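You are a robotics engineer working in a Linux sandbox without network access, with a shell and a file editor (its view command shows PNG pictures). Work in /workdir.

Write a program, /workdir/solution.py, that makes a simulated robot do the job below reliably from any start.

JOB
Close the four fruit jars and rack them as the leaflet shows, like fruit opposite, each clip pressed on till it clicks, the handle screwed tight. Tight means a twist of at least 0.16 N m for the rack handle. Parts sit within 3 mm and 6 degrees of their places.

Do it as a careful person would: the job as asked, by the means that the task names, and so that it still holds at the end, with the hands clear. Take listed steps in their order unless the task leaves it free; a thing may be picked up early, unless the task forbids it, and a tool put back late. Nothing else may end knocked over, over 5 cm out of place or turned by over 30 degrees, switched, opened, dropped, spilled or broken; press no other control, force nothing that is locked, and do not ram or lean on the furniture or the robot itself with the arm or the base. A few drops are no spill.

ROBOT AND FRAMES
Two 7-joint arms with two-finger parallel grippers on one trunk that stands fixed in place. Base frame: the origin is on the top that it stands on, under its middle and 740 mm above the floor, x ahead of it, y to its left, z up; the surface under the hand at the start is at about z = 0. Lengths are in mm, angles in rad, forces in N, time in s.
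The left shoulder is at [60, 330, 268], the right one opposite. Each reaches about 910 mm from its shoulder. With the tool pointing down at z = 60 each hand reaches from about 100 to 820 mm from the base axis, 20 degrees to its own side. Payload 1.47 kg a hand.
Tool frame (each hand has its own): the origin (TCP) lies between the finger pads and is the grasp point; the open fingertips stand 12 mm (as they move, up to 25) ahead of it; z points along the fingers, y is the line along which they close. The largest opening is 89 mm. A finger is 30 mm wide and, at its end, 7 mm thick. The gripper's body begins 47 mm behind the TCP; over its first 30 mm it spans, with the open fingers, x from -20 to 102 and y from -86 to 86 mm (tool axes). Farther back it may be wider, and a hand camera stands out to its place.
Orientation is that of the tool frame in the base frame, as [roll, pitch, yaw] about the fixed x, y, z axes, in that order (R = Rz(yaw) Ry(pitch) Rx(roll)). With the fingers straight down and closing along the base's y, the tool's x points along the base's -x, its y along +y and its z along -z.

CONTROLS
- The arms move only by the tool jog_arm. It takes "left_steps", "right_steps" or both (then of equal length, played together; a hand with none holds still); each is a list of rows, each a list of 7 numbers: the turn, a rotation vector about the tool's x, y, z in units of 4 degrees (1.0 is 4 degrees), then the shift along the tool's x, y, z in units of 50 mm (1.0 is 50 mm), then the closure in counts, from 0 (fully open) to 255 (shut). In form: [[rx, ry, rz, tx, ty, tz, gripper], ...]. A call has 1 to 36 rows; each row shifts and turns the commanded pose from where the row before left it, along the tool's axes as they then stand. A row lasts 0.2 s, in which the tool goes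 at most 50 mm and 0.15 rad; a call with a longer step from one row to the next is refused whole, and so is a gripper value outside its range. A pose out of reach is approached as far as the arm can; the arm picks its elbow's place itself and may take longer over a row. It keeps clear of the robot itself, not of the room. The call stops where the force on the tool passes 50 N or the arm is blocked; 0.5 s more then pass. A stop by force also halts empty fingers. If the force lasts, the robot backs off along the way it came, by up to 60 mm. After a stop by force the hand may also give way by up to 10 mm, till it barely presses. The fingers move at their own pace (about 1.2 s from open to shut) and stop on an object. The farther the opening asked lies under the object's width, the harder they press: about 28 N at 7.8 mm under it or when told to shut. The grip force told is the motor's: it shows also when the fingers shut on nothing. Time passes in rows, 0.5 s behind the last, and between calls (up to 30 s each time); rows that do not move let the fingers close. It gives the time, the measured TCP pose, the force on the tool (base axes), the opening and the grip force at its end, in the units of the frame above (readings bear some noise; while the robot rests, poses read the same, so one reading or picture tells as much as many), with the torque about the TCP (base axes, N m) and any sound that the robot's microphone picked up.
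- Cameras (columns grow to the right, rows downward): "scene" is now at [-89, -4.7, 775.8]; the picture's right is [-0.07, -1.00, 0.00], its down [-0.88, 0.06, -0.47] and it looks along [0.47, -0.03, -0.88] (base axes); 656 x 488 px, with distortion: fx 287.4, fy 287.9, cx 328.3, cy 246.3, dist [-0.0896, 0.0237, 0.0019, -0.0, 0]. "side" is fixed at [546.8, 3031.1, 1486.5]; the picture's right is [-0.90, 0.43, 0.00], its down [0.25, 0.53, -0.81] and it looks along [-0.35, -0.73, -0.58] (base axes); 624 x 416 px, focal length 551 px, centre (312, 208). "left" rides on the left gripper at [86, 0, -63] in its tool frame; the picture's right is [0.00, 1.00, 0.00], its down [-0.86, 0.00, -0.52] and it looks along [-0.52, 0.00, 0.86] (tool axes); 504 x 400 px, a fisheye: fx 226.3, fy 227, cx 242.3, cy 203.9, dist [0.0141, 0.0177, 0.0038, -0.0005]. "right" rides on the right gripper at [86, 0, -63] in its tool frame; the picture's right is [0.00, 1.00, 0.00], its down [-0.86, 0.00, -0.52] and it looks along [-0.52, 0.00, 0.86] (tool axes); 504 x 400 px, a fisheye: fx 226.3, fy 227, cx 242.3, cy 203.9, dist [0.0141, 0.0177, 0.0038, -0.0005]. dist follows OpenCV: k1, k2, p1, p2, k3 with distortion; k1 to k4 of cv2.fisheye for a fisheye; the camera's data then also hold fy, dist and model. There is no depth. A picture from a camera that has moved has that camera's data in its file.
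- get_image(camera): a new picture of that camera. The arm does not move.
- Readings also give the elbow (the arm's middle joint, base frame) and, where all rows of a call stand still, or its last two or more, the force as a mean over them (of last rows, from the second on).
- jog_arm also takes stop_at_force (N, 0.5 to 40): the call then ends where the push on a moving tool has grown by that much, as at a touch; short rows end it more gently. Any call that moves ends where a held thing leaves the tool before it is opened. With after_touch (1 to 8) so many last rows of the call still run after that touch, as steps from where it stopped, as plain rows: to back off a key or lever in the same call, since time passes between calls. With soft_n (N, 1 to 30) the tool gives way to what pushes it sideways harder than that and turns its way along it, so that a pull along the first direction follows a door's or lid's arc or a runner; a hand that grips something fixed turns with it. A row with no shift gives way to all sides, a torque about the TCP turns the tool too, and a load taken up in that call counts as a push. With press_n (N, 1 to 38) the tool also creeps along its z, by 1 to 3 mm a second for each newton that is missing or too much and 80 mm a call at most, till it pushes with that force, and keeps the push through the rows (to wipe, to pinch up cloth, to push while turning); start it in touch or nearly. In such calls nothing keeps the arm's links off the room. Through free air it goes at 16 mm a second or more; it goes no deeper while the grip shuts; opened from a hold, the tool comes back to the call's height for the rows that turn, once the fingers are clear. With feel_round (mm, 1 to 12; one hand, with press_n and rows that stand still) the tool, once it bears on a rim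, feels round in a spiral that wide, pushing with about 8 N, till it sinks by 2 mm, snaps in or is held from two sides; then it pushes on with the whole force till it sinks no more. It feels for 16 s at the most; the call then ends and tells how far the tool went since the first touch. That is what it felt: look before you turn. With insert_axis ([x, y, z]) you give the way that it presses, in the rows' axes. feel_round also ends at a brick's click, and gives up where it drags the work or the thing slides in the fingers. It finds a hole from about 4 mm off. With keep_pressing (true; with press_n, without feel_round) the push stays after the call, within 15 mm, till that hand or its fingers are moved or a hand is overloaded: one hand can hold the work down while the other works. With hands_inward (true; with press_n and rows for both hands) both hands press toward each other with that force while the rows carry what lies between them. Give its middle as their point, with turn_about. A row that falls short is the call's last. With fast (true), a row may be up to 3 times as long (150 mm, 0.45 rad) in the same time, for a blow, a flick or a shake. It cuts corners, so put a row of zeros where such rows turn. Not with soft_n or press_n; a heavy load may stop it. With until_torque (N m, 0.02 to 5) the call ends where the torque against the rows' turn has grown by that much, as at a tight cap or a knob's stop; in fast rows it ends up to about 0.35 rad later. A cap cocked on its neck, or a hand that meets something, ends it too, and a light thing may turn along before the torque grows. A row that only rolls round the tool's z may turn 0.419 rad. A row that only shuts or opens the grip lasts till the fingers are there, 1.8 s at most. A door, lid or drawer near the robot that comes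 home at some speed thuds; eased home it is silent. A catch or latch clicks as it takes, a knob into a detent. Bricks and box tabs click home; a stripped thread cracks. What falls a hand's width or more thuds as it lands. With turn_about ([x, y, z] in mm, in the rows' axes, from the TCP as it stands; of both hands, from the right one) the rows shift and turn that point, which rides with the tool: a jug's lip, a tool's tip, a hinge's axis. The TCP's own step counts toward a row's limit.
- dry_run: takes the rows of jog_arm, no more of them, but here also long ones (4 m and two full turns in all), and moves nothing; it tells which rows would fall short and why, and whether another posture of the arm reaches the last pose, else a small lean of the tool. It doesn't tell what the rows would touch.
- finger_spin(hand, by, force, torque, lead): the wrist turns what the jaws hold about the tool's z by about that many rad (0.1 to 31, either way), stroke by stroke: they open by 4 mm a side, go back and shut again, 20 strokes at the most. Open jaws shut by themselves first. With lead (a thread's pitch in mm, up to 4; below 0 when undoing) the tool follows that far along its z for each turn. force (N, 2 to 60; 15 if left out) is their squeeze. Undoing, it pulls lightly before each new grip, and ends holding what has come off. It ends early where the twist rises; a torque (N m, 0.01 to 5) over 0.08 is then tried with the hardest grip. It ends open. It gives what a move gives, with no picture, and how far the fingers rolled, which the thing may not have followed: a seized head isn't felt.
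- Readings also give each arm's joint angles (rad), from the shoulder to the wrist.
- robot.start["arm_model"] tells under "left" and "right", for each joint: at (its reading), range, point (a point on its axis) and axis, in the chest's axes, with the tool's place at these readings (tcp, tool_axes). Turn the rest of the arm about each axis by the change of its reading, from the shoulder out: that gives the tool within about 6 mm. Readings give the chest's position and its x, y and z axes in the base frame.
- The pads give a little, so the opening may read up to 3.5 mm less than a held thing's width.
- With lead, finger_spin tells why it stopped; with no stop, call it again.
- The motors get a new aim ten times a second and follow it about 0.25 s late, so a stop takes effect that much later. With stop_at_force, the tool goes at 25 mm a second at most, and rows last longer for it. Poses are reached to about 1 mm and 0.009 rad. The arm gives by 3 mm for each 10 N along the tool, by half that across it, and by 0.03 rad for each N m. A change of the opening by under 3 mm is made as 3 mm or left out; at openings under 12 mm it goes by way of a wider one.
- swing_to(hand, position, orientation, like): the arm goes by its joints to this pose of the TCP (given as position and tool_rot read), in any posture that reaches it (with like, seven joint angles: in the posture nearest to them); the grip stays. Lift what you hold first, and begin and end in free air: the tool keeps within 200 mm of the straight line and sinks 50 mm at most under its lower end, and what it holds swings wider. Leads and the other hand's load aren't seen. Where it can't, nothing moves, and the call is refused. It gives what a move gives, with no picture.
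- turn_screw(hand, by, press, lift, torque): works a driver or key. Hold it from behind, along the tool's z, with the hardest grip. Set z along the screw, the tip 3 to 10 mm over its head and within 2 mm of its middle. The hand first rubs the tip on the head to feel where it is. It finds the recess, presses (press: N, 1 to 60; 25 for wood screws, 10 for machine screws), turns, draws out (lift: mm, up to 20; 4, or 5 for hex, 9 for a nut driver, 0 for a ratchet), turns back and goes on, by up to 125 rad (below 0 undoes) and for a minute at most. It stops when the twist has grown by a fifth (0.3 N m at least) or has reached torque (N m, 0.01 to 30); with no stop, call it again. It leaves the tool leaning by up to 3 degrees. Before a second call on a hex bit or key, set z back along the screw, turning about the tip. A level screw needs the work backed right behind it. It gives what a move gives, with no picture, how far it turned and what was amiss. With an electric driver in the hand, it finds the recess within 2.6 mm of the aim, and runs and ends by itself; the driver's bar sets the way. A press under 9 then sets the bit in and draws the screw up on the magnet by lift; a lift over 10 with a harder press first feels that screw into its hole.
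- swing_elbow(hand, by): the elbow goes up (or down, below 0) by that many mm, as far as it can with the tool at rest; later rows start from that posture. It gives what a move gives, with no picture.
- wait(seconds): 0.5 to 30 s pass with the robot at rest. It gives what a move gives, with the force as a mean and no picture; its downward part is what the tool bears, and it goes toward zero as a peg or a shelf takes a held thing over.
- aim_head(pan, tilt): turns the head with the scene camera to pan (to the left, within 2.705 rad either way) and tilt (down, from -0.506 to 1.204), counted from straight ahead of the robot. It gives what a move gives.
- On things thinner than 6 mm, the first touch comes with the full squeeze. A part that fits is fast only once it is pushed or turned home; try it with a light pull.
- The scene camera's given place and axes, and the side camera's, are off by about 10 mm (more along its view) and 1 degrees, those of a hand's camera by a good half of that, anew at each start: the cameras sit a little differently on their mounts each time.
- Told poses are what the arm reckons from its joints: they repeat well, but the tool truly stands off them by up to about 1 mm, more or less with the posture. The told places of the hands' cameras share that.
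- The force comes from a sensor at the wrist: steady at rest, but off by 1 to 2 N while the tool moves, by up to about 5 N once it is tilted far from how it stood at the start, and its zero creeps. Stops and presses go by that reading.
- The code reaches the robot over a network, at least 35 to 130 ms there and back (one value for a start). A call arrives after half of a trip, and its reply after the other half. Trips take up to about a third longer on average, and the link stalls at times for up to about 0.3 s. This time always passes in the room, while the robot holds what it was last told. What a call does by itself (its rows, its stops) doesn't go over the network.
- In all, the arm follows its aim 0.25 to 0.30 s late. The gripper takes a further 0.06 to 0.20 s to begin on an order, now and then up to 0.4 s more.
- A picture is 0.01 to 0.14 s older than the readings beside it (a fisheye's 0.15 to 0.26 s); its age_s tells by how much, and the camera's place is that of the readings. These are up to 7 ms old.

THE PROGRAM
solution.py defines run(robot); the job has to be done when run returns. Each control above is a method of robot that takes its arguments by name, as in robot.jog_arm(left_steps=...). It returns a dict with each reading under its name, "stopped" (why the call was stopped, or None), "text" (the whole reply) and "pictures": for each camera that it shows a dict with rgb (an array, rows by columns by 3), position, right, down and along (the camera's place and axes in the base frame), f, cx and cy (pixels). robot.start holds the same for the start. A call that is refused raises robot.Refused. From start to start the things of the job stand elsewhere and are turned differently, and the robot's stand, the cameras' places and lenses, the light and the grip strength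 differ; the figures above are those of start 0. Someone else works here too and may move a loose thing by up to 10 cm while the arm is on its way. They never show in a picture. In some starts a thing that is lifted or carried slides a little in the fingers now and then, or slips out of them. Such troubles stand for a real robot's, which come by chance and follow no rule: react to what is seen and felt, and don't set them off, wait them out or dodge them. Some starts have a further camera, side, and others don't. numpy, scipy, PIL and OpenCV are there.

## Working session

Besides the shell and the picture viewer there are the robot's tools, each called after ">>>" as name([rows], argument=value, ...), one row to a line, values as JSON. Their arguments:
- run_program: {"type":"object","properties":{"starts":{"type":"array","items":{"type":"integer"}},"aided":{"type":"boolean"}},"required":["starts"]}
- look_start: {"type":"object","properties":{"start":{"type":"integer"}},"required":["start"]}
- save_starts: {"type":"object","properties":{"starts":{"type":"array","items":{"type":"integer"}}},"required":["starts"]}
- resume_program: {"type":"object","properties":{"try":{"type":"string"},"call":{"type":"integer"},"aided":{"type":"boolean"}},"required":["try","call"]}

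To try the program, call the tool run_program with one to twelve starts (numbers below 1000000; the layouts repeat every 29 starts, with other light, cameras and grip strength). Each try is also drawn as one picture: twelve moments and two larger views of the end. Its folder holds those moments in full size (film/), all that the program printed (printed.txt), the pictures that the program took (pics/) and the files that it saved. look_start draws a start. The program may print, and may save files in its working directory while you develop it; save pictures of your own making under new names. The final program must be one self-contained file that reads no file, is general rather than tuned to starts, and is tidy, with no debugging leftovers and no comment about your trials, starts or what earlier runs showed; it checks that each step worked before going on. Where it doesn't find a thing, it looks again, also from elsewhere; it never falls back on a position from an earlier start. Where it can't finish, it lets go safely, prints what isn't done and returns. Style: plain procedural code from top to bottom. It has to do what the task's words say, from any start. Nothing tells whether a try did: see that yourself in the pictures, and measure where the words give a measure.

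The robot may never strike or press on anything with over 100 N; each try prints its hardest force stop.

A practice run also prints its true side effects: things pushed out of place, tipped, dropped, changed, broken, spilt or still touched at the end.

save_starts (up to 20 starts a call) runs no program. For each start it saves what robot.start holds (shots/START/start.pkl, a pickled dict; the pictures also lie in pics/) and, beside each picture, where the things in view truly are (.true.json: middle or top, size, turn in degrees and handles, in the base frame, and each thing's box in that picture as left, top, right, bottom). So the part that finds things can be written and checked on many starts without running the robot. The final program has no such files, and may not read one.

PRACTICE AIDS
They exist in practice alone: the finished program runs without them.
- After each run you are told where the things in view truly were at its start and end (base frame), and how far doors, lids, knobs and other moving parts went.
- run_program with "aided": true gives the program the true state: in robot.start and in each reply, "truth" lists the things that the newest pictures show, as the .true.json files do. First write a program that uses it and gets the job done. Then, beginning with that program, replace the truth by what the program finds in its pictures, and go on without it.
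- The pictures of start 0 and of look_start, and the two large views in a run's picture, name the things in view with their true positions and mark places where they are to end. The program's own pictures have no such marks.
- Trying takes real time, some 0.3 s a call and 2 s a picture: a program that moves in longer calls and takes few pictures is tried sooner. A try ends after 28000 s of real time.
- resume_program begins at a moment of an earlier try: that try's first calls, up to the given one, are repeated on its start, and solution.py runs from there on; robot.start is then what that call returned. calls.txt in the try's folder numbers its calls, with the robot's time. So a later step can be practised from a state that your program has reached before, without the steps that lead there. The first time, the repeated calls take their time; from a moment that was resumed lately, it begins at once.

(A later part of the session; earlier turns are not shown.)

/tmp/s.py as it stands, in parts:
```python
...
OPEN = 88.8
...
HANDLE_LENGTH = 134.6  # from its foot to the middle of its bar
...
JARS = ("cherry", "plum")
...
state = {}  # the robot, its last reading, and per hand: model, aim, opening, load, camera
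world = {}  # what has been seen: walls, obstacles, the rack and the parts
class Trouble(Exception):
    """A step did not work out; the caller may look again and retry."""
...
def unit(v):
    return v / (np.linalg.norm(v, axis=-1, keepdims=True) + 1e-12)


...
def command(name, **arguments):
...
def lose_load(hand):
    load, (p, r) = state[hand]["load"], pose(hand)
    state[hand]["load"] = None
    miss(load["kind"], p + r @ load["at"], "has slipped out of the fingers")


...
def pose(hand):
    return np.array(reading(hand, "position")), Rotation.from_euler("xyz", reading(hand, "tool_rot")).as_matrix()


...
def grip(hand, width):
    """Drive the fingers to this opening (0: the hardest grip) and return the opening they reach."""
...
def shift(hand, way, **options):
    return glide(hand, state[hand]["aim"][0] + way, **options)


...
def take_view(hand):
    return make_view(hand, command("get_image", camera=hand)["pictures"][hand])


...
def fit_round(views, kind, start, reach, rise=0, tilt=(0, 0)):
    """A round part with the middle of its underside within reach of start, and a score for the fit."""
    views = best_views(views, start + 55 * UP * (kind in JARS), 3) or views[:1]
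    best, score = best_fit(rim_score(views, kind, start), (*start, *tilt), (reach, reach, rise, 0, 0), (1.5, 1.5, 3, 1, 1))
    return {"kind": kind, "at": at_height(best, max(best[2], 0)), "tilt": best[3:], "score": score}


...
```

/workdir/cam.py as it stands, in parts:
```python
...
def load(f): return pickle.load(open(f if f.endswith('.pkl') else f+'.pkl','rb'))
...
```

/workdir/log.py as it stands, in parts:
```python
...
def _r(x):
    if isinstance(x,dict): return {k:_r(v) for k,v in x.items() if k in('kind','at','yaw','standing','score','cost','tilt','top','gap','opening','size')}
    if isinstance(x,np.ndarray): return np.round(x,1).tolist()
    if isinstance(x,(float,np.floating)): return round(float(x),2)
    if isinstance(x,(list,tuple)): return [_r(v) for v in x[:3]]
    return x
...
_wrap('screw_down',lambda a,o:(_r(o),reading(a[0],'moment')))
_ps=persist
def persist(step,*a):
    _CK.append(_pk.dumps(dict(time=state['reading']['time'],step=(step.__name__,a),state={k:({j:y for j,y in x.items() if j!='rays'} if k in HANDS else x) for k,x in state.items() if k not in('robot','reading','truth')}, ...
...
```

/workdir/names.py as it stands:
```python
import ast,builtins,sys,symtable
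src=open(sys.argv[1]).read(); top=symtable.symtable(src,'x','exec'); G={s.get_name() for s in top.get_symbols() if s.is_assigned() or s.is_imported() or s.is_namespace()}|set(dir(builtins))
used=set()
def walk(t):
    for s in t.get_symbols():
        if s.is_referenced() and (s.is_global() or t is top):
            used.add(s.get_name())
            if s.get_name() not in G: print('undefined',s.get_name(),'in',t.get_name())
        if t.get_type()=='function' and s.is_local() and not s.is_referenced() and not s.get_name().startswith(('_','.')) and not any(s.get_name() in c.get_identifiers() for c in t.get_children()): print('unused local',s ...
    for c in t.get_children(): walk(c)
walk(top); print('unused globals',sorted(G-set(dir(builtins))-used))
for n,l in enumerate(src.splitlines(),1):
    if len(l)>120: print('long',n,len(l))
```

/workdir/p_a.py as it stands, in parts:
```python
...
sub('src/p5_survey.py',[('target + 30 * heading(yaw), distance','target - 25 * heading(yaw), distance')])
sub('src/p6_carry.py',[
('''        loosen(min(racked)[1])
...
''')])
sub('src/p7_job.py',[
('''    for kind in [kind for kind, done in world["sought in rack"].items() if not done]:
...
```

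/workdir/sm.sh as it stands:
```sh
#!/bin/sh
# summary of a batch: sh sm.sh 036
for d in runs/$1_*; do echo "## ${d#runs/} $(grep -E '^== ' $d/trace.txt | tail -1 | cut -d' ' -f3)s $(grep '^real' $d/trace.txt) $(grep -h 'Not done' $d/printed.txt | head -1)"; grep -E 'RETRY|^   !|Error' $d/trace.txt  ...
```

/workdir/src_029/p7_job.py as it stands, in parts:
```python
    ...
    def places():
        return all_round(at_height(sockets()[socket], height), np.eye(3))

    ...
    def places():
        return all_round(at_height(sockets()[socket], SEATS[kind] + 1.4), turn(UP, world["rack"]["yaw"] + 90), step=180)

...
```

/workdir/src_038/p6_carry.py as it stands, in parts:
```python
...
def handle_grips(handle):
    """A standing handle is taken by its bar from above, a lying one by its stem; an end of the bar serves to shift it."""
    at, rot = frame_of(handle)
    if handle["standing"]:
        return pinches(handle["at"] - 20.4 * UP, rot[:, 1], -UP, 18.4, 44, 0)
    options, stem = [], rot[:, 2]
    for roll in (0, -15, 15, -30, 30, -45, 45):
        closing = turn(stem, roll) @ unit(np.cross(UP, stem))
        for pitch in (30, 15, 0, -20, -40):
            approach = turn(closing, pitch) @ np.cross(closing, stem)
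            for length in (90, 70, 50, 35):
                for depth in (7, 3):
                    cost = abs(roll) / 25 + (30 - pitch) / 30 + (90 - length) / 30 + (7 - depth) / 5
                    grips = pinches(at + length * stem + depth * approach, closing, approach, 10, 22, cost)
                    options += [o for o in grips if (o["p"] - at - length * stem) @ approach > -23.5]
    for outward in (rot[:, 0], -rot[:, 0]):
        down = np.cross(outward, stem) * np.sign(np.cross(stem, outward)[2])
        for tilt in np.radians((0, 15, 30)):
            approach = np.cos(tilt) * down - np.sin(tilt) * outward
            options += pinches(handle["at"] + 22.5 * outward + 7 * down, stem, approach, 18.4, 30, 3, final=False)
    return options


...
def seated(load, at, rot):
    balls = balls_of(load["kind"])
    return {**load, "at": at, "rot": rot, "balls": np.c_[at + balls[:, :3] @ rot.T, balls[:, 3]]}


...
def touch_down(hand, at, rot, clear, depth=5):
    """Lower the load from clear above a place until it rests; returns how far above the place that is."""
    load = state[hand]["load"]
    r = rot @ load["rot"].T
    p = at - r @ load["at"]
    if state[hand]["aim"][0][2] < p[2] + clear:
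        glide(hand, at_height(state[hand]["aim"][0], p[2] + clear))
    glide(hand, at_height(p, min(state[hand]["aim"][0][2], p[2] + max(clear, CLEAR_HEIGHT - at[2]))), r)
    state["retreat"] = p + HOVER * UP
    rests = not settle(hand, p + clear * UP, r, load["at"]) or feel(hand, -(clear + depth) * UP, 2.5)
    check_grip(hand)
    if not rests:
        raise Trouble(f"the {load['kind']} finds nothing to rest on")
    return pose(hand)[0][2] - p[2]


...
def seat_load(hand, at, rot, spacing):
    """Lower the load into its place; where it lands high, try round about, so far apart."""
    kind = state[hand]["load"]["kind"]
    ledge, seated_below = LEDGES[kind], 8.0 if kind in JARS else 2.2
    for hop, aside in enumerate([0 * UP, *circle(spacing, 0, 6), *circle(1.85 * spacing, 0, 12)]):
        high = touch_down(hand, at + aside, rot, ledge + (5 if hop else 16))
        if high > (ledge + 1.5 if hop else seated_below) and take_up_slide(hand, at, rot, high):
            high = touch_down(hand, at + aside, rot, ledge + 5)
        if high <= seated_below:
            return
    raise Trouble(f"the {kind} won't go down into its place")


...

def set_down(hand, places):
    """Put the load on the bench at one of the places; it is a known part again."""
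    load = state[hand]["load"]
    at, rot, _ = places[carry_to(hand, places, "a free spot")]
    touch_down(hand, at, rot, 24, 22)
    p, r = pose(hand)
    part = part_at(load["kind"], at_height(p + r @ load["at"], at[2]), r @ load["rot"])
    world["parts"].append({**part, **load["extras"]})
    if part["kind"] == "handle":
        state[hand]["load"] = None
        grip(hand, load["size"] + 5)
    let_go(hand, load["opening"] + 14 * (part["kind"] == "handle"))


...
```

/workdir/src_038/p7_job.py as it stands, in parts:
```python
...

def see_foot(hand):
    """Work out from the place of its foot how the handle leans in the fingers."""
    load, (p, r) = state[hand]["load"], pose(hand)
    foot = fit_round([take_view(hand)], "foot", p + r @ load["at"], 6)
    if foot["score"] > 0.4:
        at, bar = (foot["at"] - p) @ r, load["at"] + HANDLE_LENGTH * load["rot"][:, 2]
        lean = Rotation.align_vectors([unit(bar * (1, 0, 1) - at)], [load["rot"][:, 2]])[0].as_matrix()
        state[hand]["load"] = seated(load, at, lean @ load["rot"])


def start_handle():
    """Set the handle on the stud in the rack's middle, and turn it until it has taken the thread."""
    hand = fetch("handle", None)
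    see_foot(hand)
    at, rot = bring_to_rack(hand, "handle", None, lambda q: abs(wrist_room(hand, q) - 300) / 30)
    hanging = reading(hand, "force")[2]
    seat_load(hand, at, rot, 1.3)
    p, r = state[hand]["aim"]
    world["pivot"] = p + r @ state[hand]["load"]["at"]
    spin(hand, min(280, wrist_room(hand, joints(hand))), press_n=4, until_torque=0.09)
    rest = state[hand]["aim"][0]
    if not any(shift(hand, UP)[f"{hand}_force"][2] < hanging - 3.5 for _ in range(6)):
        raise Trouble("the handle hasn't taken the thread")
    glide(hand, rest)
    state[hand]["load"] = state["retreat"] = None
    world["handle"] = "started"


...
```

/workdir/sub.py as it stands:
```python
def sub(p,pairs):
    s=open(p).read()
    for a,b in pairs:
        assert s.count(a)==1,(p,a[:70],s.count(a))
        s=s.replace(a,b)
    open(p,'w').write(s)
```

```bash
cd /workdir; python - <<'E'
from sub import sub
sub('src/p6_carry.py',[('''        if high <= seated_below:
            return
''','''        if high < -1.5 and kind == "handle":
            raise Trouble("the handle has missed the stud")
        if high <= seated_below:
            return
'''),
('''    load = state[hand]["load"]
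    at, rot, _ = places[carry_to(hand, places, "a free spot")]
    touch_down(hand, at, rot, 24, 22)
    p, r = pose(hand)
''','''    at, rot, _ = places[carry_to(hand, places, "a free spot")]
    see_foot(hand)
    touch_down(hand, at, rot, 24, 22)
    load, (p, r) = state[hand]["load"], pose(hand)
'''),
('''def set_down(hand, places):''','''def see_foot(hand):
    """If the load is the handle, hanging by its bar, work out from the place of its foot how it leans."""
    load, (p, r) = state[hand]["load"], pose(hand)
    if load["kind"] != "handle" or load["rot"][2, 2] > -0.9:
        return
    foot = fit_round([take_view(hand)], "foot", p + r @ load["at"], 24)
    if foot["score"] > 0.4:
        at, bar = (foot["at"] - p) @ r, load["at"] + HANDLE_LENGTH * load["rot"][:, 2]
        lean = Rotation.align_vectors([unit(bar * (1, 0, 1) - at)], [load["rot"][:, 2]])[0].as_matrix()
        state[hand]["load"] = seated(load, at, lean @ load["rot"])


def set_down(hand, places):'''),
('''    """A standing handle is taken by its bar from above, a lying one by its stem; an end of the bar serves to shift it."""''','''    """A standing handle is taken by its bar, a lying one by its stem; an end of the bar serves to shift it."""''')])
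s=open('src/p7_job.py').read(); i=s.index('def see_foot'); j=s.index('def start_handle'); open('src/p7_job.py','w').write(s[:i]+s[j:])
s=open('log.py').read()
s=s.replace("_ps=persist\n",'''_INJ=eval(open('/workdir/inject.txt').read()); _DONE=set(); _ct=carry_to; _RND=np.random.default_rng(_os.getpid())
def carry_to(hand,places,what,*a):
    n=_ct(hand,places,what,*a); L=state[hand]['load']; k='jar' if L['kind'] in JARS else L['kind']
    key=(k,sum(len(s) for s in world['rack']['stacks']))
    if what=='the rack' and k in _INJ and key not in _DONE and _RND.random()<_INJ[k]:
        _DONE.add(key); print(f"{state['reading']['time']:.0f} v{len(_LOG)} INJECT",key,_r(places[n][0]),file=_OUT)
        shift(hand,np.array([*_RND.normal(0,2,2),0])); grip(hand,min(OPEN,L['size']+10)); command('wait',seconds=1); lose_load(hand)
    return n
_ps=persist
''')
open('log.py','w').write(s)
E
echo "{'lid':0.4,'clip':1,'handle':1}" > inject.txt; sed -i "s/RETRY|^   !|Error/RETRY|INJECT|^   !|Error/" sm.sh; sh mk.sh; cat src/p*.py > /tmp/s.py; python names.py /tmp/s.py | grep -v 'unused local'
```

```text
unused globals ['run']
long 260 121
long 892 122
long 898 122
long 920 123
```

>>> run_program(starts=[37,85,86,87,88,89,90,91,92,93,94,96], aided=true)

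```text
start 37: the program ran to its end; ended at 1970 s after 1440 calls; force stops 2, the hardest at 50 N; side effects: none; picture: runs/039_start37/film.png
truly, at the start (base frame, mm): preserving rack middle [300.0, -46.0, 15.0], turned 10.0 degrees; cherry jar middle [111.0, 67.0, 35.0], turned 52.0 degrees; rubber ring middle [226.0, -267.0, 18.0], turned -84.0 degrees; glass lid middle [421.0, 195.0, 7.0], turned -88.0 degrees; yellow plum jar middle [296.0, 167.0, 35.0], turned -68.0 degrees; rubber ring middle [236.0, -356.0, 18.0], turned -84.0 degrees; glass lid middle [256.0, 334.0, 7.0], turned -163.0 degrees; cherry jar middle [63.0, 217.0, 35.0], turned -77.0 degrees; rubber ring middle [316.0, -258.0, 18.0], turned -84.0 degrees; glass lid middle [391.0, 111.0, 7.0], turned -90.0 degrees; yellow plum jar middle [345.0, 303.0, 35.0], turned 3.0 degrees; rubber ring middle [325.0, -347.0, 18.0], turned -84.0 degrees; glass lid middle [431.0, 326.0, 7.0], turned 41.0 degrees; spring clip middle [461.0, 71.0, 8.0], turned -93.0 degrees; spring clip middle [462.0, -142.0, 8.0], turned -93.0 degrees; spring clip middle [489.0, -319.0, 8.0], turned 138.0 degrees
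truly, at the end (base frame, mm): preserving rack middle [300.0, -45.0, 15.0], turned 10.0 degrees; cherry jar middle [337.0, 5.0, 43.0], turned 70.0 degrees; rubber ring middle [250.0, -8.0, 70.0], turned -63.0 degrees; glass lid middle [265.0, -96.0, 78.0], turned -67.0 degrees; yellow plum jar middle [351.0, -81.0, 43.0], turned -148.0 degrees; rubber ring middle [351.0, -81.0, 70.0], turned -63.0 degrees; glass lid middle [338.0, 5.0, 78.0], turned 151.0 degrees; cherry jar middle [265.0, -95.0, 43.0], turned -77.0 degrees; rubber ring middle [338.0, 5.0, 70.0], turned -76.0 degrees; glass lid middle [351.0, -80.0, 78.0], turned -151.0 degrees; yellow plum jar middle [250.0, -8.0, 43.0], turned -16.0 degrees; rubber ring middle [265.0, -95.0, 70.0], turned -87.0 degrees; glass lid middle [250.0, -7.0, 78.0], turned -20.0 degrees; spring clip middle [337.0, 5.0, 79.0], turned -80.0 degrees; spring clip middle [381.0, 9.0, 14.0], turned -75.0 degrees; spring clip middle [258.0, -6.0, 79.0], turned 102.0 degrees
Starting a step over: the arm would fall short.
Starting a step over: the cherry isn't where it was.
Starting a step over: the lid has slipped out of the fingers.
Starting a step over: the clip has slipped out of the fingers.
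Starting a step over: the clip won't go over the lid.
Starting a step over: the clip won't go over the lid.
Starting a step over: the clip doesn't click.
Starting a step over: the clip has slipped out of the fingers.
Starting a step over: the clip won't go over the lid.
Starting a step over: the clip won't go over the lid.
Starting a step over: the clip won't go over the lid.
Starting a step over: the clip won't go over the lid.
Starting a step over: the clip won't go over the lid.
Starting a step over: the clip won't go over the lid.
Starting a step over: the clip won't go over the lid.
Starting a step over: the clip won't go over the lid.
Not done: 3 of the clips not in place.
Not done: the handle not screwed tight.

start 85: the program ran to its end; ended at 1646 s after 1120 calls; force stops 0; side effects: none; picture: runs/039_start85/film.png
truly, at the start (base frame, mm): preserving rack middle [371.0, -103.0, 15.0], turned -92.0 degrees; cherry jar middle [157.0, 145.0, 35.0], turned 179.0 degrees; rubber ring middle [309.0, -280.0, 18.0], turned -90.0 degrees; glass lid middle [350.0, 197.0, 7.0], turned 19.0 degrees; yellow plum jar middle [155.0, -75.0, 35.0], turned -21.0 degrees; rubber ring middle [309.0, -370.0, 18.0], turned -90.0 degrees; glass lid middle [439.0, 264.0, 7.0], turned 73.0 degrees; cherry jar middle [193.0, 13.0, 35.0], turned -78.0 degrees; rubber ring middle [399.0, -280.0, 18.0], turned -90.0 degrees; glass lid middle [333.0, 80.0, 7.0], turned 171.0 degrees; yellow plum jar middle [223.0, 246.0, 35.0], turned -50.0 degrees; rubber ring middle [399.0, -370.0, 18.0], turned -90.0 degrees; glass lid middle [425.0, 102.0, 7.0], turned 25.0 degrees; spring clip middle [146.0, -198.0, 8.0], turned 32.0 degrees; spring clip middle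 [492.0, -271.0, 8.0], turned 15.0 degrees; spring clip middle [519.0, -166.0, 8.0], turned 115.0 degrees
truly, at the end (base frame, mm): preserving rack middle [371.0, -103.0, 15.0], turned -92.0 degrees; cherry jar middle [417.0, -61.0, 43.0], turned 166.0 degrees; rubber ring middle [417.0, -61.0, 70.0], turned -59.0 degrees; glass lid middle [330.0, -58.0, 78.0], turned 23.0 degrees; yellow plum jar middle [414.0, -148.0, 43.0], turned -169.0 degrees; rubber ring middle [326.0, -144.0, 70.0], turned -41.0 degrees; glass lid middle [417.0, -61.0, 78.0], turned 59.0 degrees; cherry jar middle [326.0, -144.0, 43.0], turned -50.0 degrees; rubber ring middle [330.0, -58.0, 70.0], turned -62.0 degrees; glass lid middle [413.0, -147.0, 78.0], turned 160.0 degrees; yellow plum jar middle [330.0, -58.0, 43.0], turned -83.0 degrees; rubber ring middle [414.0, -148.0, 70.0], turned -64.0 degrees; glass lid middle [327.0, -144.0, 78.0], turned -28.0 degrees; spring clip middle [299.0, 80.0, 21.0], turned -90.0 degrees; spring clip middle [492.0, -271.0, 8.0], turned 15.0 degrees; spring clip middle [417.0, -61.0, 80.0], turned 93.0 degrees
Starting a step over: the plum has slipped out of the fingers.
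Starting a step over: the lid has slipped out of the fingers.
Starting a step over: the lid has slipped out of the fingers.
Starting a step over: the clip has slipped out of the fingers.
Starting a step over: the clip won't go over the lid.
Starting a step over: the clip won't go over the lid.
Starting a step over: the clip won't go over the lid.
Starting a step over: the clip won't go over the lid.
Starting a step over: the clip won't go over the lid.
Starting a step over: the clip won't go over the lid.
Starting a step over: the clip won't go over the lid.
Starting a step over: the clip won't go over the lid.
Not done: 4 of the clips not in place.
Not done: the handle not screwed tight.

start 86: the program ran to its end; ended at 1517 s after 1076 calls; force stops 0; side effects: none; picture: runs/039_start86/film.png
truly, at the start (base frame, mm): preserving rack middle [368.0, -31.0, 15.0], turned -95.0 degrees; cherry jar middle [179.0, -12.0, 35.0], turned -153.0 degrees; rubber ring middle [174.0, -243.0, 18.0], turned -75.0 degrees; glass lid middle [176.0, 337.0, 7.0], turned 156.0 degrees; yellow plum jar middle [284.0, 266.0, 35.0], turned 118.0 degrees; rubber ring middle [198.0, -330.0, 18.0], turned -75.0 degrees; glass lid middle [387.0, 325.0, 7.0], turned 171.0 degrees; cherry jar middle [125.0, 80.0, 35.0], turned 10.0 degrees; rubber ring middle [261.0, -219.0, 18.0], turned -75.0 degrees; glass lid middle [325.0, 142.0, 7.0], turned 20.0 degrees; yellow plum jar middle [22.0, 160.0, 35.0], turned 69.0 degrees; rubber ring middle [285.0, -306.0, 18.0], turned -75.0 degrees; glass lid middle [453.0, 201.0, 7.0], turned -100.0 degrees; spring clip middle [531.0, -421.0, 8.0], turned -147.0 degrees; spring clip middle [552.0, -325.0, 8.0],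 turned 176.0 degrees; spring clip middle [424.0, -274.0, 8.0], turned -129.0 degrees
truly, at the end (base frame, mm): preserving rack middle [368.0, -31.0, 15.0], turned -95.0 degrees; cherry jar middle [321.0, -72.0, 43.0], turned 131.0 degrees; rubber ring middle [329.0, 18.0, 70.0], turned -49.0 degrees; glass lid middle [418.0, 9.0, 78.0], turned 114.0 degrees; yellow plum jar middle [330.0, 17.0, 43.0], turned -17.0 degrees; rubber ring middle [409.0, -80.0, 70.0], turned -26.0 degrees; glass lid middle [329.0, 17.0, 78.0], turned 141.0 degrees; cherry jar middle [417.0, 9.0, 43.0], turned -26.0 degrees; rubber ring middle [418.0, 9.0, 70.0], turned -44.0 degrees; glass lid middle [408.0, -80.0, 78.0], turned 4.0 degrees; yellow plum jar middle [409.0, -80.0, 43.0], turned 33.0 degrees; rubber ring middle [321.0, -72.0, 70.0], turned -70.0 degrees; glass lid middle [320.0, -72.0, 78.0], turned -155.0 degrees; spring clip middle [531.0, -421.0, 8.0], turned -147.0 degrees; spring clip middle [280.0, 139.0, 21.0], turned 120.0 degrees; spring clip middle [418.0, 10.0, 80.0], turned -93.0 degrees
Starting a step over: the plum has slipped out of the fingers.
Starting a step over: the lid has slipped out of the fingers.
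Starting a step over: the clip has slipped out of the fingers.
Starting a step over: the clip won't go over the lid.
Starting a step over: the clip won't go over the lid.
Starting a step over: the clip won't go over the lid.
Starting a step over: the clip won't go over the lid.
Starting a step over: the clip won't go over the lid.
Starting a step over: the clip won't go over the lid.
Starting a step over: the clip won't go over the lid.
Starting a step over: the clip won't go over the lid.
Not done: 4 of the clips not in place.
Not done: the handle not screwed tight.

start 87: the program ran to its end; ended at 1786 s after 1358 calls; force stops 0; side effects: none; picture: runs/039_start87/film.png
truly, at the start (base frame, mm): preserving rack middle [414.0, -76.0, 15.0], turned -92.0 degrees; cherry jar middle [229.0, -3.0, 35.0], turned 7.0 degrees; rubber ring middle [319.0, -285.0, 18.0], turned -89.0 degrees; glass lid middle [245.0, 129.0, 7.0], turned 82.0 degrees; yellow plum jar middle [141.0, -62.0, 35.0], turned -44.0 degrees; rubber ring middle [321.0, -375.0, 18.0], turned -89.0 degrees; glass lid middle [281.0, 316.0, 7.0], turned -94.0 degrees; cherry jar middle [424.0, 327.0, 35.0], turned -137.0 degrees; rubber ring middle [409.0, -284.0, 18.0], turned -89.0 degrees; glass lid middle [368.0, 116.0, 7.0], turned 90.0 degrees; yellow plum jar middle [147.0, 145.0, 35.0], turned 39.0 degrees; rubber ring middle [411.0, -373.0, 18.0], turned -89.0 degrees; glass lid middle [390.0, 220.0, 7.0], turned -173.0 degrees; spring clip middle [598.0, -358.0, 8.0], turned 96.0 degrees; spring clip middle [504.0, -257.0, 8.0], turned -68.0 degrees; spring clip middle [426.0, -494.0, 8.0], turned -141.0 degrees
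truly, at the end (base frame, mm): preserving rack middle [414.0, -76.0, 15.0], turned -93.0 degrees; cherry jar middle [368.0, -118.0, 43.0], turned -87.0 degrees; rubber ring middle [373.0, -30.0, 70.0], turned -62.0 degrees; glass lid middle [368.0, -118.0, 78.0], turned 50.0 degrees; yellow plum jar middle [457.0, -122.0, 43.0], turned -118.0 degrees; rubber ring middle [457.0, -122.0, 70.0], turned -78.0 degrees; glass lid middle [462.0, -34.0, 78.0], turned -127.0 degrees; cherry jar middle [462.0, -34.0, 43.0], turned -9.0 degrees; rubber ring middle [461.0, -34.0, 70.0], turned -61.0 degrees; glass lid middle [457.0, -123.0, 78.0], turned 37.0 degrees; yellow plum jar middle [373.0, -30.0, 43.0], turned -53.0 degrees; rubber ring middle [368.0, -118.0, 70.0], turned -41.0 degrees; glass lid middle [373.0, -30.0, 78.0], turned -166.0 degrees; spring clip middle [341.0, 100.0, 21.0], turned -90.0 degrees; spring clip middle [461.0, -34.0, 80.0], turned -92.0 degrees; spring clip middle [426.0, -494.0, 8.0], turned -141.0 degrees
Starting a step over: the ring has slipped out of the fingers.
Starting a step over: the ring has slipped out of the fingers.
Starting a step over: the lid has slipped out of the fingers.
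Starting a step over: the lid has slipped out of the fingers.
Starting a step over: the lid won't go down into its place.
Starting a step over: the clip has slipped out of the fingers.
Starting a step over: the clip won't go over the lid.
Starting a step over: the clip won't go over the lid.
Starting a step over: the clip won't go over the lid.
Starting a step over: the clip won't go over the lid.
Starting a step over: the clip won't go over the lid.
Starting a step over: the clip won't go over the lid.
Starting a step over: the clip won't go over the lid.
Starting a step over: the clip won't go over the lid.
Not done: 4 of the clips not in place.
Not done: the handle not screwed tight.

start 88: the program ran to its end; ended at 1271 s after 891 calls; force stops 0; side effects: none; picture: runs/039_start88/film.png
truly, at the start (base frame, mm): preserving rack middle [361.0, -37.0, 15.0], turned -82.0 degrees; cherry jar middle [240.0, 125.0, 35.0], turned -94.0 degrees; rubber ring middle [175.0, -244.0, 18.0], turned -80.0 degrees; glass lid middle [176.0, 347.0, 7.0], turned -111.0 degrees; yellow plum jar middle [327.0, 132.0, 35.0], turned -77.0 degrees; rubber ring middle [190.0, -332.0, 18.0], turned -80.0 degrees; glass lid middle [351.0, 324.0, 7.0], turned -176.0 degrees; cherry jar middle [164.0, 231.0, 35.0], turned -59.0 degrees; rubber ring middle [264.0, -228.0, 18.0], turned -80.0 degrees; glass lid middle [422.0, 137.0, 7.0], turned -83.0 degrees; yellow plum jar middle [347.0, 243.0, 35.0], turned -78.0 degrees; rubber ring middle [279.0, -317.0, 18.0], turned -80.0 degrees; glass lid middle [444.0, 235.0, 7.0], turned -116.0 degrees; spring clip middle [138.0, -42.0, 8.0], turned 104.0 degrees; spring clip middle [529.0, -387.0, 8.0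], turned -21.0 degrees; spring clip middle [431.0, -261.0, 8.0], turned -166.0 degrees
truly, at the end (base frame, mm): preserving rack middle [361.0, -37.0, 15.0], turned -82.0 degrees; cherry jar middle [324.0, -86.0, 43.0], turned 164.0 degrees; rubber ring middle [312.0, -1.0, 70.0], turned -60.0 degrees; glass lid middle [397.0, 12.0, 78.0], turned -152.0 degrees; yellow plum jar middle [410.0, -75.0, 43.0], turned -81.0 degrees; rubber ring middle [409.0, -75.0, 70.0], turned -50.0 degrees; glass lid middle [312.0, 0.0, 78.0], turned 103.0 degrees; cherry jar middle [398.0, 12.0, 43.0], turned -40.0 degrees; rubber ring middle [397.0, 12.0, 70.0], turned -42.0 degrees; glass lid middle [467.0, -202.0, 7.0], turned 130.0 degrees; yellow plum jar middle [312.0, 0.0, 43.0], turned -140.0 degrees; rubber ring middle [325.0, -86.0, 70.0], turned -63.0 degrees; glass lid middle [325.0, -86.0, 78.0], turned -137.0 degrees; spring clip middle [402.0, 13.0, 79.0], turned -82.0 degrees; spring clip middle [529.0, -387.0, 8.0], turned -21.0 degrees; spring clip middle [280.0, 140.0, 21.0], turned -90.0 degrees
Starting a step over: the clip has slipped out of the fingers.
Starting a step over: the clip won't go over the lid.
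Starting a step over: the clip won't go over the lid.
Starting a step over: the clip won't go over the lid.
Starting a step over: the clip won't go over the lid.
Starting a step over: the clip won't go over the lid.
Starting a step over: the clip won't go over the lid.
Starting a step over: the clip won't go over the lid.
Starting a step over: the clip won't go over the lid.
Not done: 4 of the clips not in place.
Not done: the handle not screwed tight.

start 89: the program ran to its end; ended at 1526 s after 1053 calls; force stops 0; side effects: none; picture: runs/039_start89/film.png
truly, at the start (base frame, mm): preserving rack middle [389.0, -290.0, 15.0], turned -90.0 degrees; cherry jar middle [155.0, 44.0, 35.0], turned 98.0 degrees; rubber ring middle [270.0, -475.0, 18.0], turned -92.0 degrees; glass lid middle [260.0, 124.0, 7.0], turned 128.0 degrees; yellow plum jar middle [469.0, -99.0, 35.0], turned -155.0 degrees; rubber ring middle [268.0, -565.0, 18.0], turned -92.0 degrees; glass lid middle [235.0, -90.0, 7.0], turned -126.0 degrees; cherry jar middle [381.0, -30.0, 35.0], turned 178.0 degrees; rubber ring middle [360.0, -477.0, 18.0], turned -92.0 degrees; glass lid middle [194.0, -265.0, 7.0], turned 65.0 degrees; yellow plum jar middle [457.0, 119.0, 35.0], turned -24.0 degrees; rubber ring middle [358.0, -567.0, 18.0], turned -92.0 degrees; glass lid middle [482.0, -4.0, 7.0], turned -47.0 degrees; spring clip middle [511.0, -377.0, 8.0], turned -101.0 degrees; spring clip middle [206.0, -369.0, 8.0], turned -151.0 degrees; spring clip middle [460.0, -506.0, 8.0], turned 93.0 degrees
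truly, at the end (base frame, mm): preserving rack middle [389.0, -290.0, 15.0], turned -90.0 degrees; cherry jar middle [433.0, -247.0, 43.0], turned 27.0 degrees; rubber ring middle [433.0, -247.0, 70.0], turned -40.0 degrees; glass lid middle [433.0, -247.0, 78.0], turned 78.0 degrees; yellow plum jar middle [433.0, -335.0, 43.0], turned 133.0 degrees; rubber ring middle [345.0, -333.0, 70.0], turned -19.0 degrees; glass lid middle [345.0, -333.0, 78.0], turned -176.0 degrees; cherry jar middle [345.0, -333.0, 43.0], turned 88.0 degrees; rubber ring middle [345.0, -245.0, 70.0], turned -39.0 degrees; glass lid middle [433.0, -334.0, 78.0], turned 116.0 degrees; yellow plum jar middle [345.0, -245.0, 43.0], turned -115.0 degrees; rubber ring middle [433.0, -334.0, 70.0], turned -67.0 degrees; glass lid middle [345.0, -245.0, 78.0], turned -77.0 degrees; spring clip middle [340.0, -100.0, 21.0], turned -90.0 degrees; spring clip middle [438.0, -247.0, 79.0], turned 92.0 degrees; spring clip middle [460.0, -506.0, 8.0], turned 93.0 degrees
Starting a step over: the lid has slipped out of the fingers.
Starting a step over: the clip has slipped out of the fingers.
Starting a step over: the clip won't go over the lid.
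Starting a step over: the clip won't go over the lid.
Starting a step over: the clip won't go over the lid.
Starting a step over: the clip won't go over the lid.
Starting a step over: the clip won't go over the lid.
Starting a step over: the clip won't go over the lid.
Starting a step over: the clip won't go over the lid.
Starting a step over: the clip won't go over the lid.
Not done: 4 of the clips not in place.
Not done: the handle not screwed tight.

start 90: the program ran to its end; ended at 4711 s after 3514 calls; force stops 0; side effects: none; picture: runs/039_start90/film.png
truly, at the start (base frame, mm): preserving rack middle [292.0, -285.0, 15.0], turned 94.0 degrees; cherry jar middle [352.0, -127.0, 35.0], turned -178.0 degrees; rubber ring middle [309.0, -480.0, 18.0], turned -90.0 degrees; glass lid middle [150.0, 57.0, 7.0], turned 82.0 degrees; yellow plum jar middle [488.0, -219.0, 35.0], turned -175.0 degrees; rubber ring middle [309.0, -570.0, 18.0], turned -90.0 degrees; glass lid middle [250.0, 58.0, 7.0], turned -103.0 degrees; cherry jar middle [184.0, -83.0, 35.0], turned 58.0 degrees; rubber ring middle [399.0, -480.0, 18.0], turned -90.0 degrees; glass lid middle [444.0, 73.0, 7.0], turned 111.0 degrees; yellow plum jar middle [336.0, -20.0, 35.0], turned -85.0 degrees; rubber ring middle [399.0, -570.0, 18.0], turned -90.0 degrees; glass lid middle [446.0, -44.0, 7.0], turned -157.0 degrees; spring clip middle [471.0, -338.0, 8.0], turned -29.0 degrees; spring clip middle [135.0, -456.0, 8.0], turned 93.0 degrees; spring clip middle [497.0, -548.0, 8.0], turned -160.0 degrees
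truly, at the end (base frame, mm): preserving rack middle [291.0, -285.0, 15.0], turned 94.0 degrees; cherry jar middle [332.0, -239.0, 43.0], turned 68.0 degrees; rubber ring middle [244.0, -244.0, 70.0], turned 117.0 degrees; glass lid middle [333.0, -239.0, 84.0], turned -69.0 degrees; yellow plum jar middle [338.0, -325.0, 43.0], turned 138.0 degrees; rubber ring middle [332.0, -239.0, 70.0], turned -78.0 degrees; glass lid middle [244.0, -244.0, 78.0], turned -115.0 degrees; cherry jar middle [250.0, -332.0, 43.0], turned -20.0 degrees; rubber ring middle [250.0, -332.0, 70.0], turned -113.0 degrees; glass lid middle [249.0, -332.0, 78.0], turned 114.0 degrees; yellow plum jar middle [244.0, -244.0, 43.0], turned 43.0 degrees; rubber ring middle [338.0, -326.0, 70.0], turned -37.0 degrees; glass lid middle [338.0, -326.0, 78.0], turned 137.0 degrees; spring clip middle [471.0, -338.0, 8.0], turned -29.0 degrees; spring clip middle [135.0, -456.0, 8.0], turned 93.0 degrees; spring clip middle [497.0, -548.0, 8.0], turned -160.0 degrees
Starting a step over: the ring has slipped out of the fingers.
Starting a step over: the lid has slipped out of the fingers.
Starting a step over: the lid has slipped out of the fingers.
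Starting a step over: the lid won't go down into its place.
Starting a step over: the lid won't go down into its place.
Starting a step over: the lid won't go down into its place.
Starting a step over: the lid won't go down into its place.
Starting a step over: the lid won't go down into its place.
Starting a step over: the lid won't go down into its place.
Starting a step over: the lid won't go down into its place.
Starting a step over: the lid won't go down into its place.
Starting a step over: the lid won't go down into its place.
Starting a step over: the lid won't go down into its place.
Starting a step over: the lid has slipped out of the fingers.
Starting a step over: no lid is to be seen.
Starting a step over: the plum isn't where it was.
Starting a step over: no plum is to be seen.
Starting a step over: no plum is to be seen.
Starting a step over: no plum is to be seen.
Starting a step over: no plum is to be seen.
Starting a step over: no plum is to be seen.
Starting a step over: no plum is to be seen.
Starting a step over: no plum is to be seen.
Starting a step over: no plum is to be seen.
Starting a step over: no plum is to be seen.
Not done: 1 of the jars not in place.
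Not done: 1 of the rings not in place.
Not done: 1 of the lids not in place.
Not done: 4 of the clips not in place.
Not done: the handle not screwed tight.

start 91: the program ran to its end; ended at 1329 s after 953 calls; force stops 0; side effects: none; picture: runs/039_start91/film.png
truly, at the start (base frame, mm): preserving rack middle [354.0, -206.0, 15.0], turned -85.0 degrees; cherry jar middle [167.0, 21.0, 35.0], turned 145.0 degrees; rubber ring middle [238.0, -382.0, 18.0], turned -92.0 degrees; glass lid middle [388.0, 66.0, 7.0], turned -10.0 degrees; yellow plum jar middle [292.0, -24.0, 35.0], turned -78.0 degrees; rubber ring middle [235.0, -472.0, 18.0], turned -92.0 degrees; glass lid middle [278.0, 198.0, 7.0], turned 47.0 degrees; cherry jar middle [151.0, -209.0, 35.0], turned 90.0 degrees; rubber ring middle [328.0, -385.0, 18.0], turned -92.0 degrees; glass lid middle [443.0, -27.0, 7.0], turned -89.0 degrees; yellow plum jar middle [138.0, 237.0, 35.0], turned 42.0 degrees; rubber ring middle [325.0, -475.0, 18.0], turned -92.0 degrees; glass lid middle [371.0, 177.0, 7.0], turned -92.0 degrees; spring clip middle [174.0, -284.0, 8.0], turned 175.0 degrees; spring clip middle [448.0, -405.0, 21.0], turned 11.0 degrees; spring clip middle [459.0, -471.0, 8.0], turned -99.0 degrees
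truly, at the end (base frame, mm): preserving rack middle [354.0, -206.0, 15.0], turned -85.0 degrees; cherry jar middle [395.0, -159.0, 43.0], turned 100.0 degrees; rubber ring middle [395.0, -159.0, 70.0], turned -78.0 degrees; glass lid middle [312.0, -254.0, 78.0], turned -36.0 degrees; yellow plum jar middle [402.0, -247.0, 43.0], turned -104.0 degrees; rubber ring middle [313.0, -254.0, 70.0], turned -36.0 degrees; glass lid middle [394.0, -158.0, 78.0], turned 1.0 degrees; cherry jar middle [313.0, -254.0, 43.0], turned 165.0 degrees; rubber ring middle [306.0, -165.0, 70.0], turned -60.0 degrees; glass lid middle [402.0, -247.0, 78.0], turned -135.0 degrees; yellow plum jar middle [306.0, -165.0, 43.0], turned 157.0 degrees; rubber ring middle [402.0, -247.0, 70.0], turned -57.0 degrees; glass lid middle [306.0, -165.0, 78.0], turned -138.0 degrees; spring clip middle [174.0, -284.0, 8.0], turned 175.0 degrees; spring clip middle [394.0, -159.0, 80.0], turned -88.0 degrees; spring clip middle [299.0, -20.0, 21.0], turned -60.0 degrees
Starting a step over: the lid has slipped out of the fingers.
Starting a step over: the clip has slipped out of the fingers.
Starting a step over: the arm would fall short.
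Starting a step over: the clip won't go over the lid.
Starting a step over: the clip won't go over the lid.
Starting a step over: the clip won't go over the lid.
Starting a step over: the clip won't go over the lid.
Starting a step over: the clip won't go over the lid.
Starting a step over: the clip won't go over the lid.
Starting a step over: the clip won't go over the lid.
Not done: 4 of the clips not in place.
Not done: the handle not screwed tight.

start 92: the program ran to its end; ended at 1673 s after 1160 calls; force stops 0; side effects: none; picture: runs/039_start92/film.png
truly, at the start (base frame, mm): preserving rack middle [419.0, -270.0, 15.0], turned -81.0 degrees; cherry jar middle [187.0, -86.0, 35.0], turned 178.0 degrees; rubber ring middle [309.0, -480.0, 18.0], turned -90.0 degrees; glass lid middle [197.0, 75.0, 7.0], turned 14.0 degrees; yellow plum jar middle [211.0, -424.0, 35.0], turned -60.0 degrees; rubber ring middle [309.0, -570.0, 18.0], turned -90.0 degrees; glass lid middle [313.0, 72.0, 7.0], turned -1.0 degrees; cherry jar middle [317.0, -16.0, 35.0], turned -88.0 degrees; rubber ring middle [399.0, -480.0, 18.0], turned -90.0 degrees; glass lid middle [276.0, -98.0, 7.0], turned -178.0 degrees; yellow plum jar middle [409.0, 97.0, 35.0], turned -140.0 degrees; rubber ring middle [399.0, -570.0, 18.0], turned -90.0 degrees; glass lid middle [430.0, -101.0, 7.0], turned -143.0 degrees; spring clip middle [125.0, -529.0, 8.0], turned 79.0 degrees; spring clip middle [243.0, -701.0, 8.0], turned 171.0 degrees; spring clip middle [610.0, -570.0, 8.0], turned -23.0 degrees
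truly, at the end (base frame, mm): preserving rack middle [419.0, -270.0, 15.0], turned -81.0 degrees; cherry jar middle [383.0, -321.0, 43.0], turned 56.0 degrees; rubber ring middle [369.0, -233.0, 70.0], turned -53.0 degrees; glass lid middle [456.0, -220.0, 78.0], turned -50.0 degrees; yellow plum jar middle [469.0, -306.0, 43.0], turned 22.0 degrees; rubber ring middle [383.0, -321.0, 70.0], turned -51.0 degrees; glass lid middle [369.0, -233.0, 78.0], turned -44.0 degrees; cherry jar middle [456.0, -219.0, 43.0], turned -128.0 degrees; rubber ring middle [457.0, -219.0, 70.0], turned -51.0 degrees; glass lid middle [382.0, -321.0, 78.0], turned 141.0 degrees; yellow plum jar middle [369.0, -233.0, 43.0], turned -101.0 degrees; rubber ring middle [469.0, -306.0, 70.0], turned -50.0 degrees; glass lid middle [469.0, -306.0, 78.0], turned -146.0 degrees; spring clip middle [456.0, -219.0, 80.0], turned 94.0 degrees; spring clip middle [243.0, -701.0, 8.0], turned 171.0 degrees; spring clip middle [311.0, -237.0, 12.0], turned -109.0 degrees
Starting a step over: the plum isn't where it was.
Starting a step over: the ring has slipped out of the fingers.
Starting a step over: the lid has slipped out of the fingers.
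Starting a step over: the lid has slipped out of the fingers.
Starting a step over: the lid has slipped out of the fingers.
Starting a step over: the clip has slipped out of the fingers.
Starting a step over: the clip won't go over the lid.
Starting a step over: the clip won't go over the lid.
Starting a step over: the clip won't go over the lid.
Starting a step over: the clip has slipped out of the fingers.
Starting a step over: the clip has slipped out of the fingers.
Starting a step over: the clip has slipped out of the fingers.
Starting a step over: the clip won't go over the lid.
Starting a step over: the clip won't go over the lid.
Not done: 4 of the clips not in place.
Not done: the handle not screwed tight.

start 93: the program ran to its end; ended at 1946 s after 1381 calls; force stops 0; side effects: none; picture: runs/039_start93/film.png
truly, at the start (base frame, mm): preserving rack middle [371.0, -41.0, 15.0], turned 84.0 degrees; cherry jar middle [161.0, -48.0, 35.0], turned -130.0 degrees; rubber ring middle [259.0, -230.0, 18.0], turned -90.0 degrees; glass lid middle [195.0, 259.0, 7.0], turned 56.0 degrees; yellow plum jar middle [236.0, 161.0, 35.0], turned -57.0 degrees; rubber ring middle [259.0, -320.0, 18.0], turned -90.0 degrees; glass lid middle [443.0, 374.0, 7.0], turned 90.0 degrees; cherry jar middle [100.0, 59.0, 35.0], turned 15.0 degrees; rubber ring middle [349.0, -230.0, 18.0], turned -90.0 degrees; glass lid middle [433.0, 215.0, 7.0], turned 78.0 degrees; yellow plum jar middle [437.0, 123.0, 35.0], turned 118.0 degrees; rubber ring middle [349.0, -320.0, 18.0], turned -90.0 degrees; glass lid middle [306.0, 322.0, 7.0], turned 120.0 degrees; spring clip middle [139.0, -164.0, 8.0], turned -92.0 degrees; spring clip middle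 [423.0, -252.0, 8.0], turned 89.0 degrees; spring clip middle [430.0, -455.0, 8.0], turned -168.0 degrees
truly, at the end (base frame, mm): preserving rack middle [371.0, -41.0, 15.0], turned 84.0 degrees; cherry jar middle [419.0, -1.0, 43.0], turned -162.0 degrees; rubber ring middle [322.0, -82.0, 70.0], turned -79.0 degrees; glass lid middle [419.0, -1.0, 78.0], turned 8.0 degrees; yellow plum jar middle [331.0, 5.0, 43.0], turned 9.0 degrees; rubber ring middle [419.0, -1.0, 70.0], turned -63.0 degrees; glass lid middle [322.0, -82.0, 78.0], turned 21.0 degrees; cherry jar middle [322.0, -82.0, 43.0], turned 4.0 degrees; rubber ring middle [331.0, 6.0, 70.0], turned -60.0 degrees; glass lid middle [411.0, -89.0, 78.0], turned 42.0 degrees; yellow plum jar middle [411.0, -89.0, 43.0], turned 102.0 degrees; rubber ring middle [411.0, -89.0, 70.0], turned -66.0 degrees; glass lid middle [331.0, 5.0, 78.0], turned 44.0 degrees; spring clip middle [419.0, -1.0, 80.0], turned 84.0 degrees; spring clip middle [160.0, 200.0, 21.0], turned -90.0 degrees; spring clip middle [430.0, -455.0, 8.0], turned -168.0 degrees
Starting a step over: the lid has slipped out of the fingers.
Starting a step over: the lid has slipped out of the fingers.
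Starting a step over: the lid has slipped out of the fingers.
Starting a step over: the lid has slipped out of the fingers.
Starting a step over: the lid isn't where it was.
Starting a step over: the lid isn't where it was.
Starting a step over: the clip has slipped out of the fingers.
Starting a step over: the clip won't go over the lid.
Starting a step over: the clip won't go over the lid.
Starting a step over: the clip won't go over the lid.
Starting a step over: the clip won't go over the lid.
Starting a step over: the clip won't go over the lid.
Starting a step over: the clip won't go over the lid.
Starting a step over: the clip won't go over the lid.
Starting a step over: the clip won't go over the lid.
Starting a step over: swing_to was refused: it found no way there; nothing moved.
Not done: 4 of the clips not in place.
Not done: the handle not screwed tight.

start 94: the program ran to its end; ended at 1644 s after 1207 calls; force stops 0; side effects: none; picture: runs/039_start94/film.png
truly, at the start (base frame, mm): preserving rack middle [185.0, -46.0, 15.0], turned 10.0 degrees; cherry jar middle [184.0, 233.0, 35.0], turned -120.0 degrees; rubber ring middle [259.0, -230.0, 18.0], turned -90.0 degrees; glass lid middle [314.0, 138.0, 7.0], turned 176.0 degrees; yellow plum jar middle [311.0, 248.0, 35.0], turned 44.0 degrees; rubber ring middle [259.0, -320.0, 18.0], turned -90.0 degrees; glass lid middle [519.0, 203.0, 7.0], turned -178.0 degrees; cherry jar middle [351.0, 14.0, 35.0], turned 171.0 degrees; rubber ring middle [349.0, -230.0, 18.0], turned -90.0 degrees; glass lid middle [417.0, 106.0, 7.0], turned -165.0 degrees; yellow plum jar middle [216.0, 355.0, 35.0], turned -14.0 degrees; rubber ring middle [349.0, -320.0, 18.0], turned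 -90.0 degrees; glass lid middle [407.0, 209.0, 7.0], turned -112.0 degrees; spring clip middle [302.0, -434.0, 8.0], turned -150.0 degrees; spring clip middle [564.0, -362.0, 8.0], turned -90.0 degrees; spring clip middle [414.0, -448.0, 8.0], turned 55.0 degrees
truly, at the end (base frame, mm): preserving rack middle [185.0, -46.0, 15.0], turned 10.0 degrees; cherry jar middle [221.0, 6.0, 43.0], turned -101.0 degrees; rubber ring middle [222.0, 6.0, 70.0], turned -29.0 degrees; glass lid middle [133.0, -10.0, 78.0], turned -177.0 degrees; yellow plum jar middle [235.0, -81.0, 43.0], turned 24.0 degrees; rubber ring middle [148.0, -96.0, 70.0], turned -91.0 degrees; glass lid middle [235.0, -80.0, 78.0], turned 62.0 degrees; cherry jar middle [148.0, -96.0, 43.0], turned -89.0 degrees; rubber ring middle [133.0, -9.0, 70.0], turned -10.0 degrees; glass lid middle [148.0, -96.0, 78.0], turned -65.0 degrees; yellow plum jar middle [133.0, -9.0, 43.0], turned 45.0 degrees; rubber ring middle [235.0, -81.0, 70.0], turned -91.0 degrees; glass lid middle [221.0, 6.0, 78.0], turned -153.0 degrees; spring clip middle [302.0, -434.0, 8.0], turned -150.0 degrees; spring clip middle [280.0, 120.0, 21.0], turned -90.0 degrees; spring clip middle [414.0, -448.0, 8.0], turned 55.0 degrees
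Starting a step over: the lid has slipped out of the fingers.
Starting a step over: the lid has slipped out of the fingers.
Starting a step over: no hand can take the lid.
Starting a step over: the lid won't go down into its place.
Starting a step over: the clip has slipped out of the fingers.
Starting a step over: the clip won't go over the lid.
Starting a step over: the clip won't go over the lid.
Starting a step over: the clip won't go over the lid.
Starting a step over: the clip won't go over the lid.
Starting a step over: the clip won't go over the lid.
Starting a step over: the clip won't go over the lid.
Starting a step over: the clip won't go over the lid.
Starting a step over: the clip won't go over the lid.
Not done: 4 of the clips not in place.
Not done: the handle not screwed tight.

start 96: the program ran to its end; ended at 7355 s after 6019 calls; force stops 0; side effects: none; picture: runs/039_start96/film.png
truly, at the start (base frame, mm): preserving rack middle [365.0, -202.0, 15.0], turned -98.0 degrees; cherry jar middle [157.0, -164.0, 35.0], turned 143.0 degrees; rubber ring middle [259.0, -380.0, 18.0], turned -90.0 degrees; glass lid middle [254.0, 156.0, 7.0], turned -15.0 degrees; yellow plum jar middle [200.0, -49.0, 35.0], turned 11.0 degrees; rubber ring middle [259.0, -470.0, 18.0], turned -90.0 degrees; glass lid middle [291.0, 8.0, 7.0], turned 176.0 degrees; cherry jar middle [142.0, 63.0, 35.0], turned -114.0 degrees; rubber ring middle [349.0, -380.0, 18.0], turned -90.0 degrees; glass lid middle [433.0, -20.0, 7.0], turned -82.0 degrees; yellow plum jar middle [398.0, 171.0, 35.0], turned -117.0 degrees; rubber ring middle [349.0, -470.0, 18.0], turned -90.0 degrees; glass lid middle [371.0, 83.0, 7.0], turned -93.0 degrees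; spring clip middle [447.0, -373.0, 21.0], turned 7.0 degrees; spring clip middle [247.0, -604.0, 8.0], turned 19.0 degrees; spring clip middle [532.0, -461.0, 8.0], turned -101.0 degrees
truly, at the end (base frame, mm): preserving rack middle [365.0, -202.0, 15.0], turned -98.0 degrees; cherry jar middle [316.0, -240.0, 43.0], turned 145.0 degrees; rubber ring middle [328.0, -153.0, 70.0], turned -67.0 degrees; glass lid middle [418.0, -164.0, 84.0], turned 154.0 degrees; yellow plum jar middle [403.0, -253.0, 43.0], turned -23.0 degrees; rubber ring middle [317.0, -240.0, 70.0], turned -6.0 degrees; glass lid middle [316.0, -241.0, 78.0], turned 119.0 degrees; cherry jar middle [416.0, -164.0, 43.0], turned 141.0 degrees; rubber ring middle [415.0, -164.0, 70.0], turned -50.0 degrees; glass lid middle [404.0, -253.0, 78.0], turned -119.0 degrees; yellow plum jar middle [328.0, -153.0, 43.0], turned -55.0 degrees; rubber ring middle [403.0, -252.0, 70.0], turned -47.0 degrees; glass lid middle [328.0, -153.0, 78.0], turned -111.0 degrees; spring clip middle [413.0, -164.0, 85.0], turned 85.0 degrees; spring clip middle [247.0, -604.0, 8.0], turned 19.0 degrees; spring clip middle [260.0, -40.0, 21.0], turned 120.0 degrees
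gers.
Starting a step over: the lid won't go down into its place.
Starting a step over: the lid won't go down into its place.
Starting a step over: the lid won't go down into its place.
Starting a step over: the lid won't go down into its place.
Starting a step over: the lid won't go down into its place.
Starting a step over: the lid won't go down into its place.
Starting a step over: the lid won't go down into its place.
Starting a step over: the lid won't go down into its place.
Starting a step over: the lid won't go down into its place.
Starting a step over: the lid won't go down into its place.
Starting a step over: the lid won't go down into its place.
Starting a step over: the lid won't go down into its place.
Starting a step over: the lid won't go down into its place.
Starting a step over: the lid won't go down into its place.
Starting a step over: the lid won't go down into its place.
Starting a step over: the lid won't go down into its place.
Starting a step over: the lid won't go down into its place.
Starting a step over: the lid won't go down into its place.
Starting a step over: the lid won't go down into its place.
Starting a step over: the lid won't go down into its place.
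Starting a step over: the lid won't go down into its place.
Starting a step over: the lid won't go down into its place.
Starting a step over: the lid won't go down into its place.
Starting a step over: the lid won't go down into its place.
Starting a step over: the lid won't go down into its place.
Starting a step over: the lid won't go down into its place.
Starting a step over: the lid won't go down into its place.
Starting a step over: the lid won't go down into its place.
Starting a step over: the lid won't go down into its place.
Starting a step over: the lid won't go down into its place.
Starting a step over: the lid won't go down into its place.
Starting a step over: the lid won't go down into its place.
Starting a step over: the clip has slipped out of the fingers.
Starting a step over: the clip won't go over the lid.
Starting a step over: the clip won't go over the lid.
Starting a step over: the clip won't go over the lid.
Starting a step over: the clip won't go over the lid.
Starting a step over: the clip won't go over the lid.
Starting a step over: the clip won't go over the lid.
Starting a step over: the clip won't go over the lid.
Starting a step over: the clip won't go over the lid.
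Not done: 4 of the clips not in place.
Not done: the handle not screwed tight.
```

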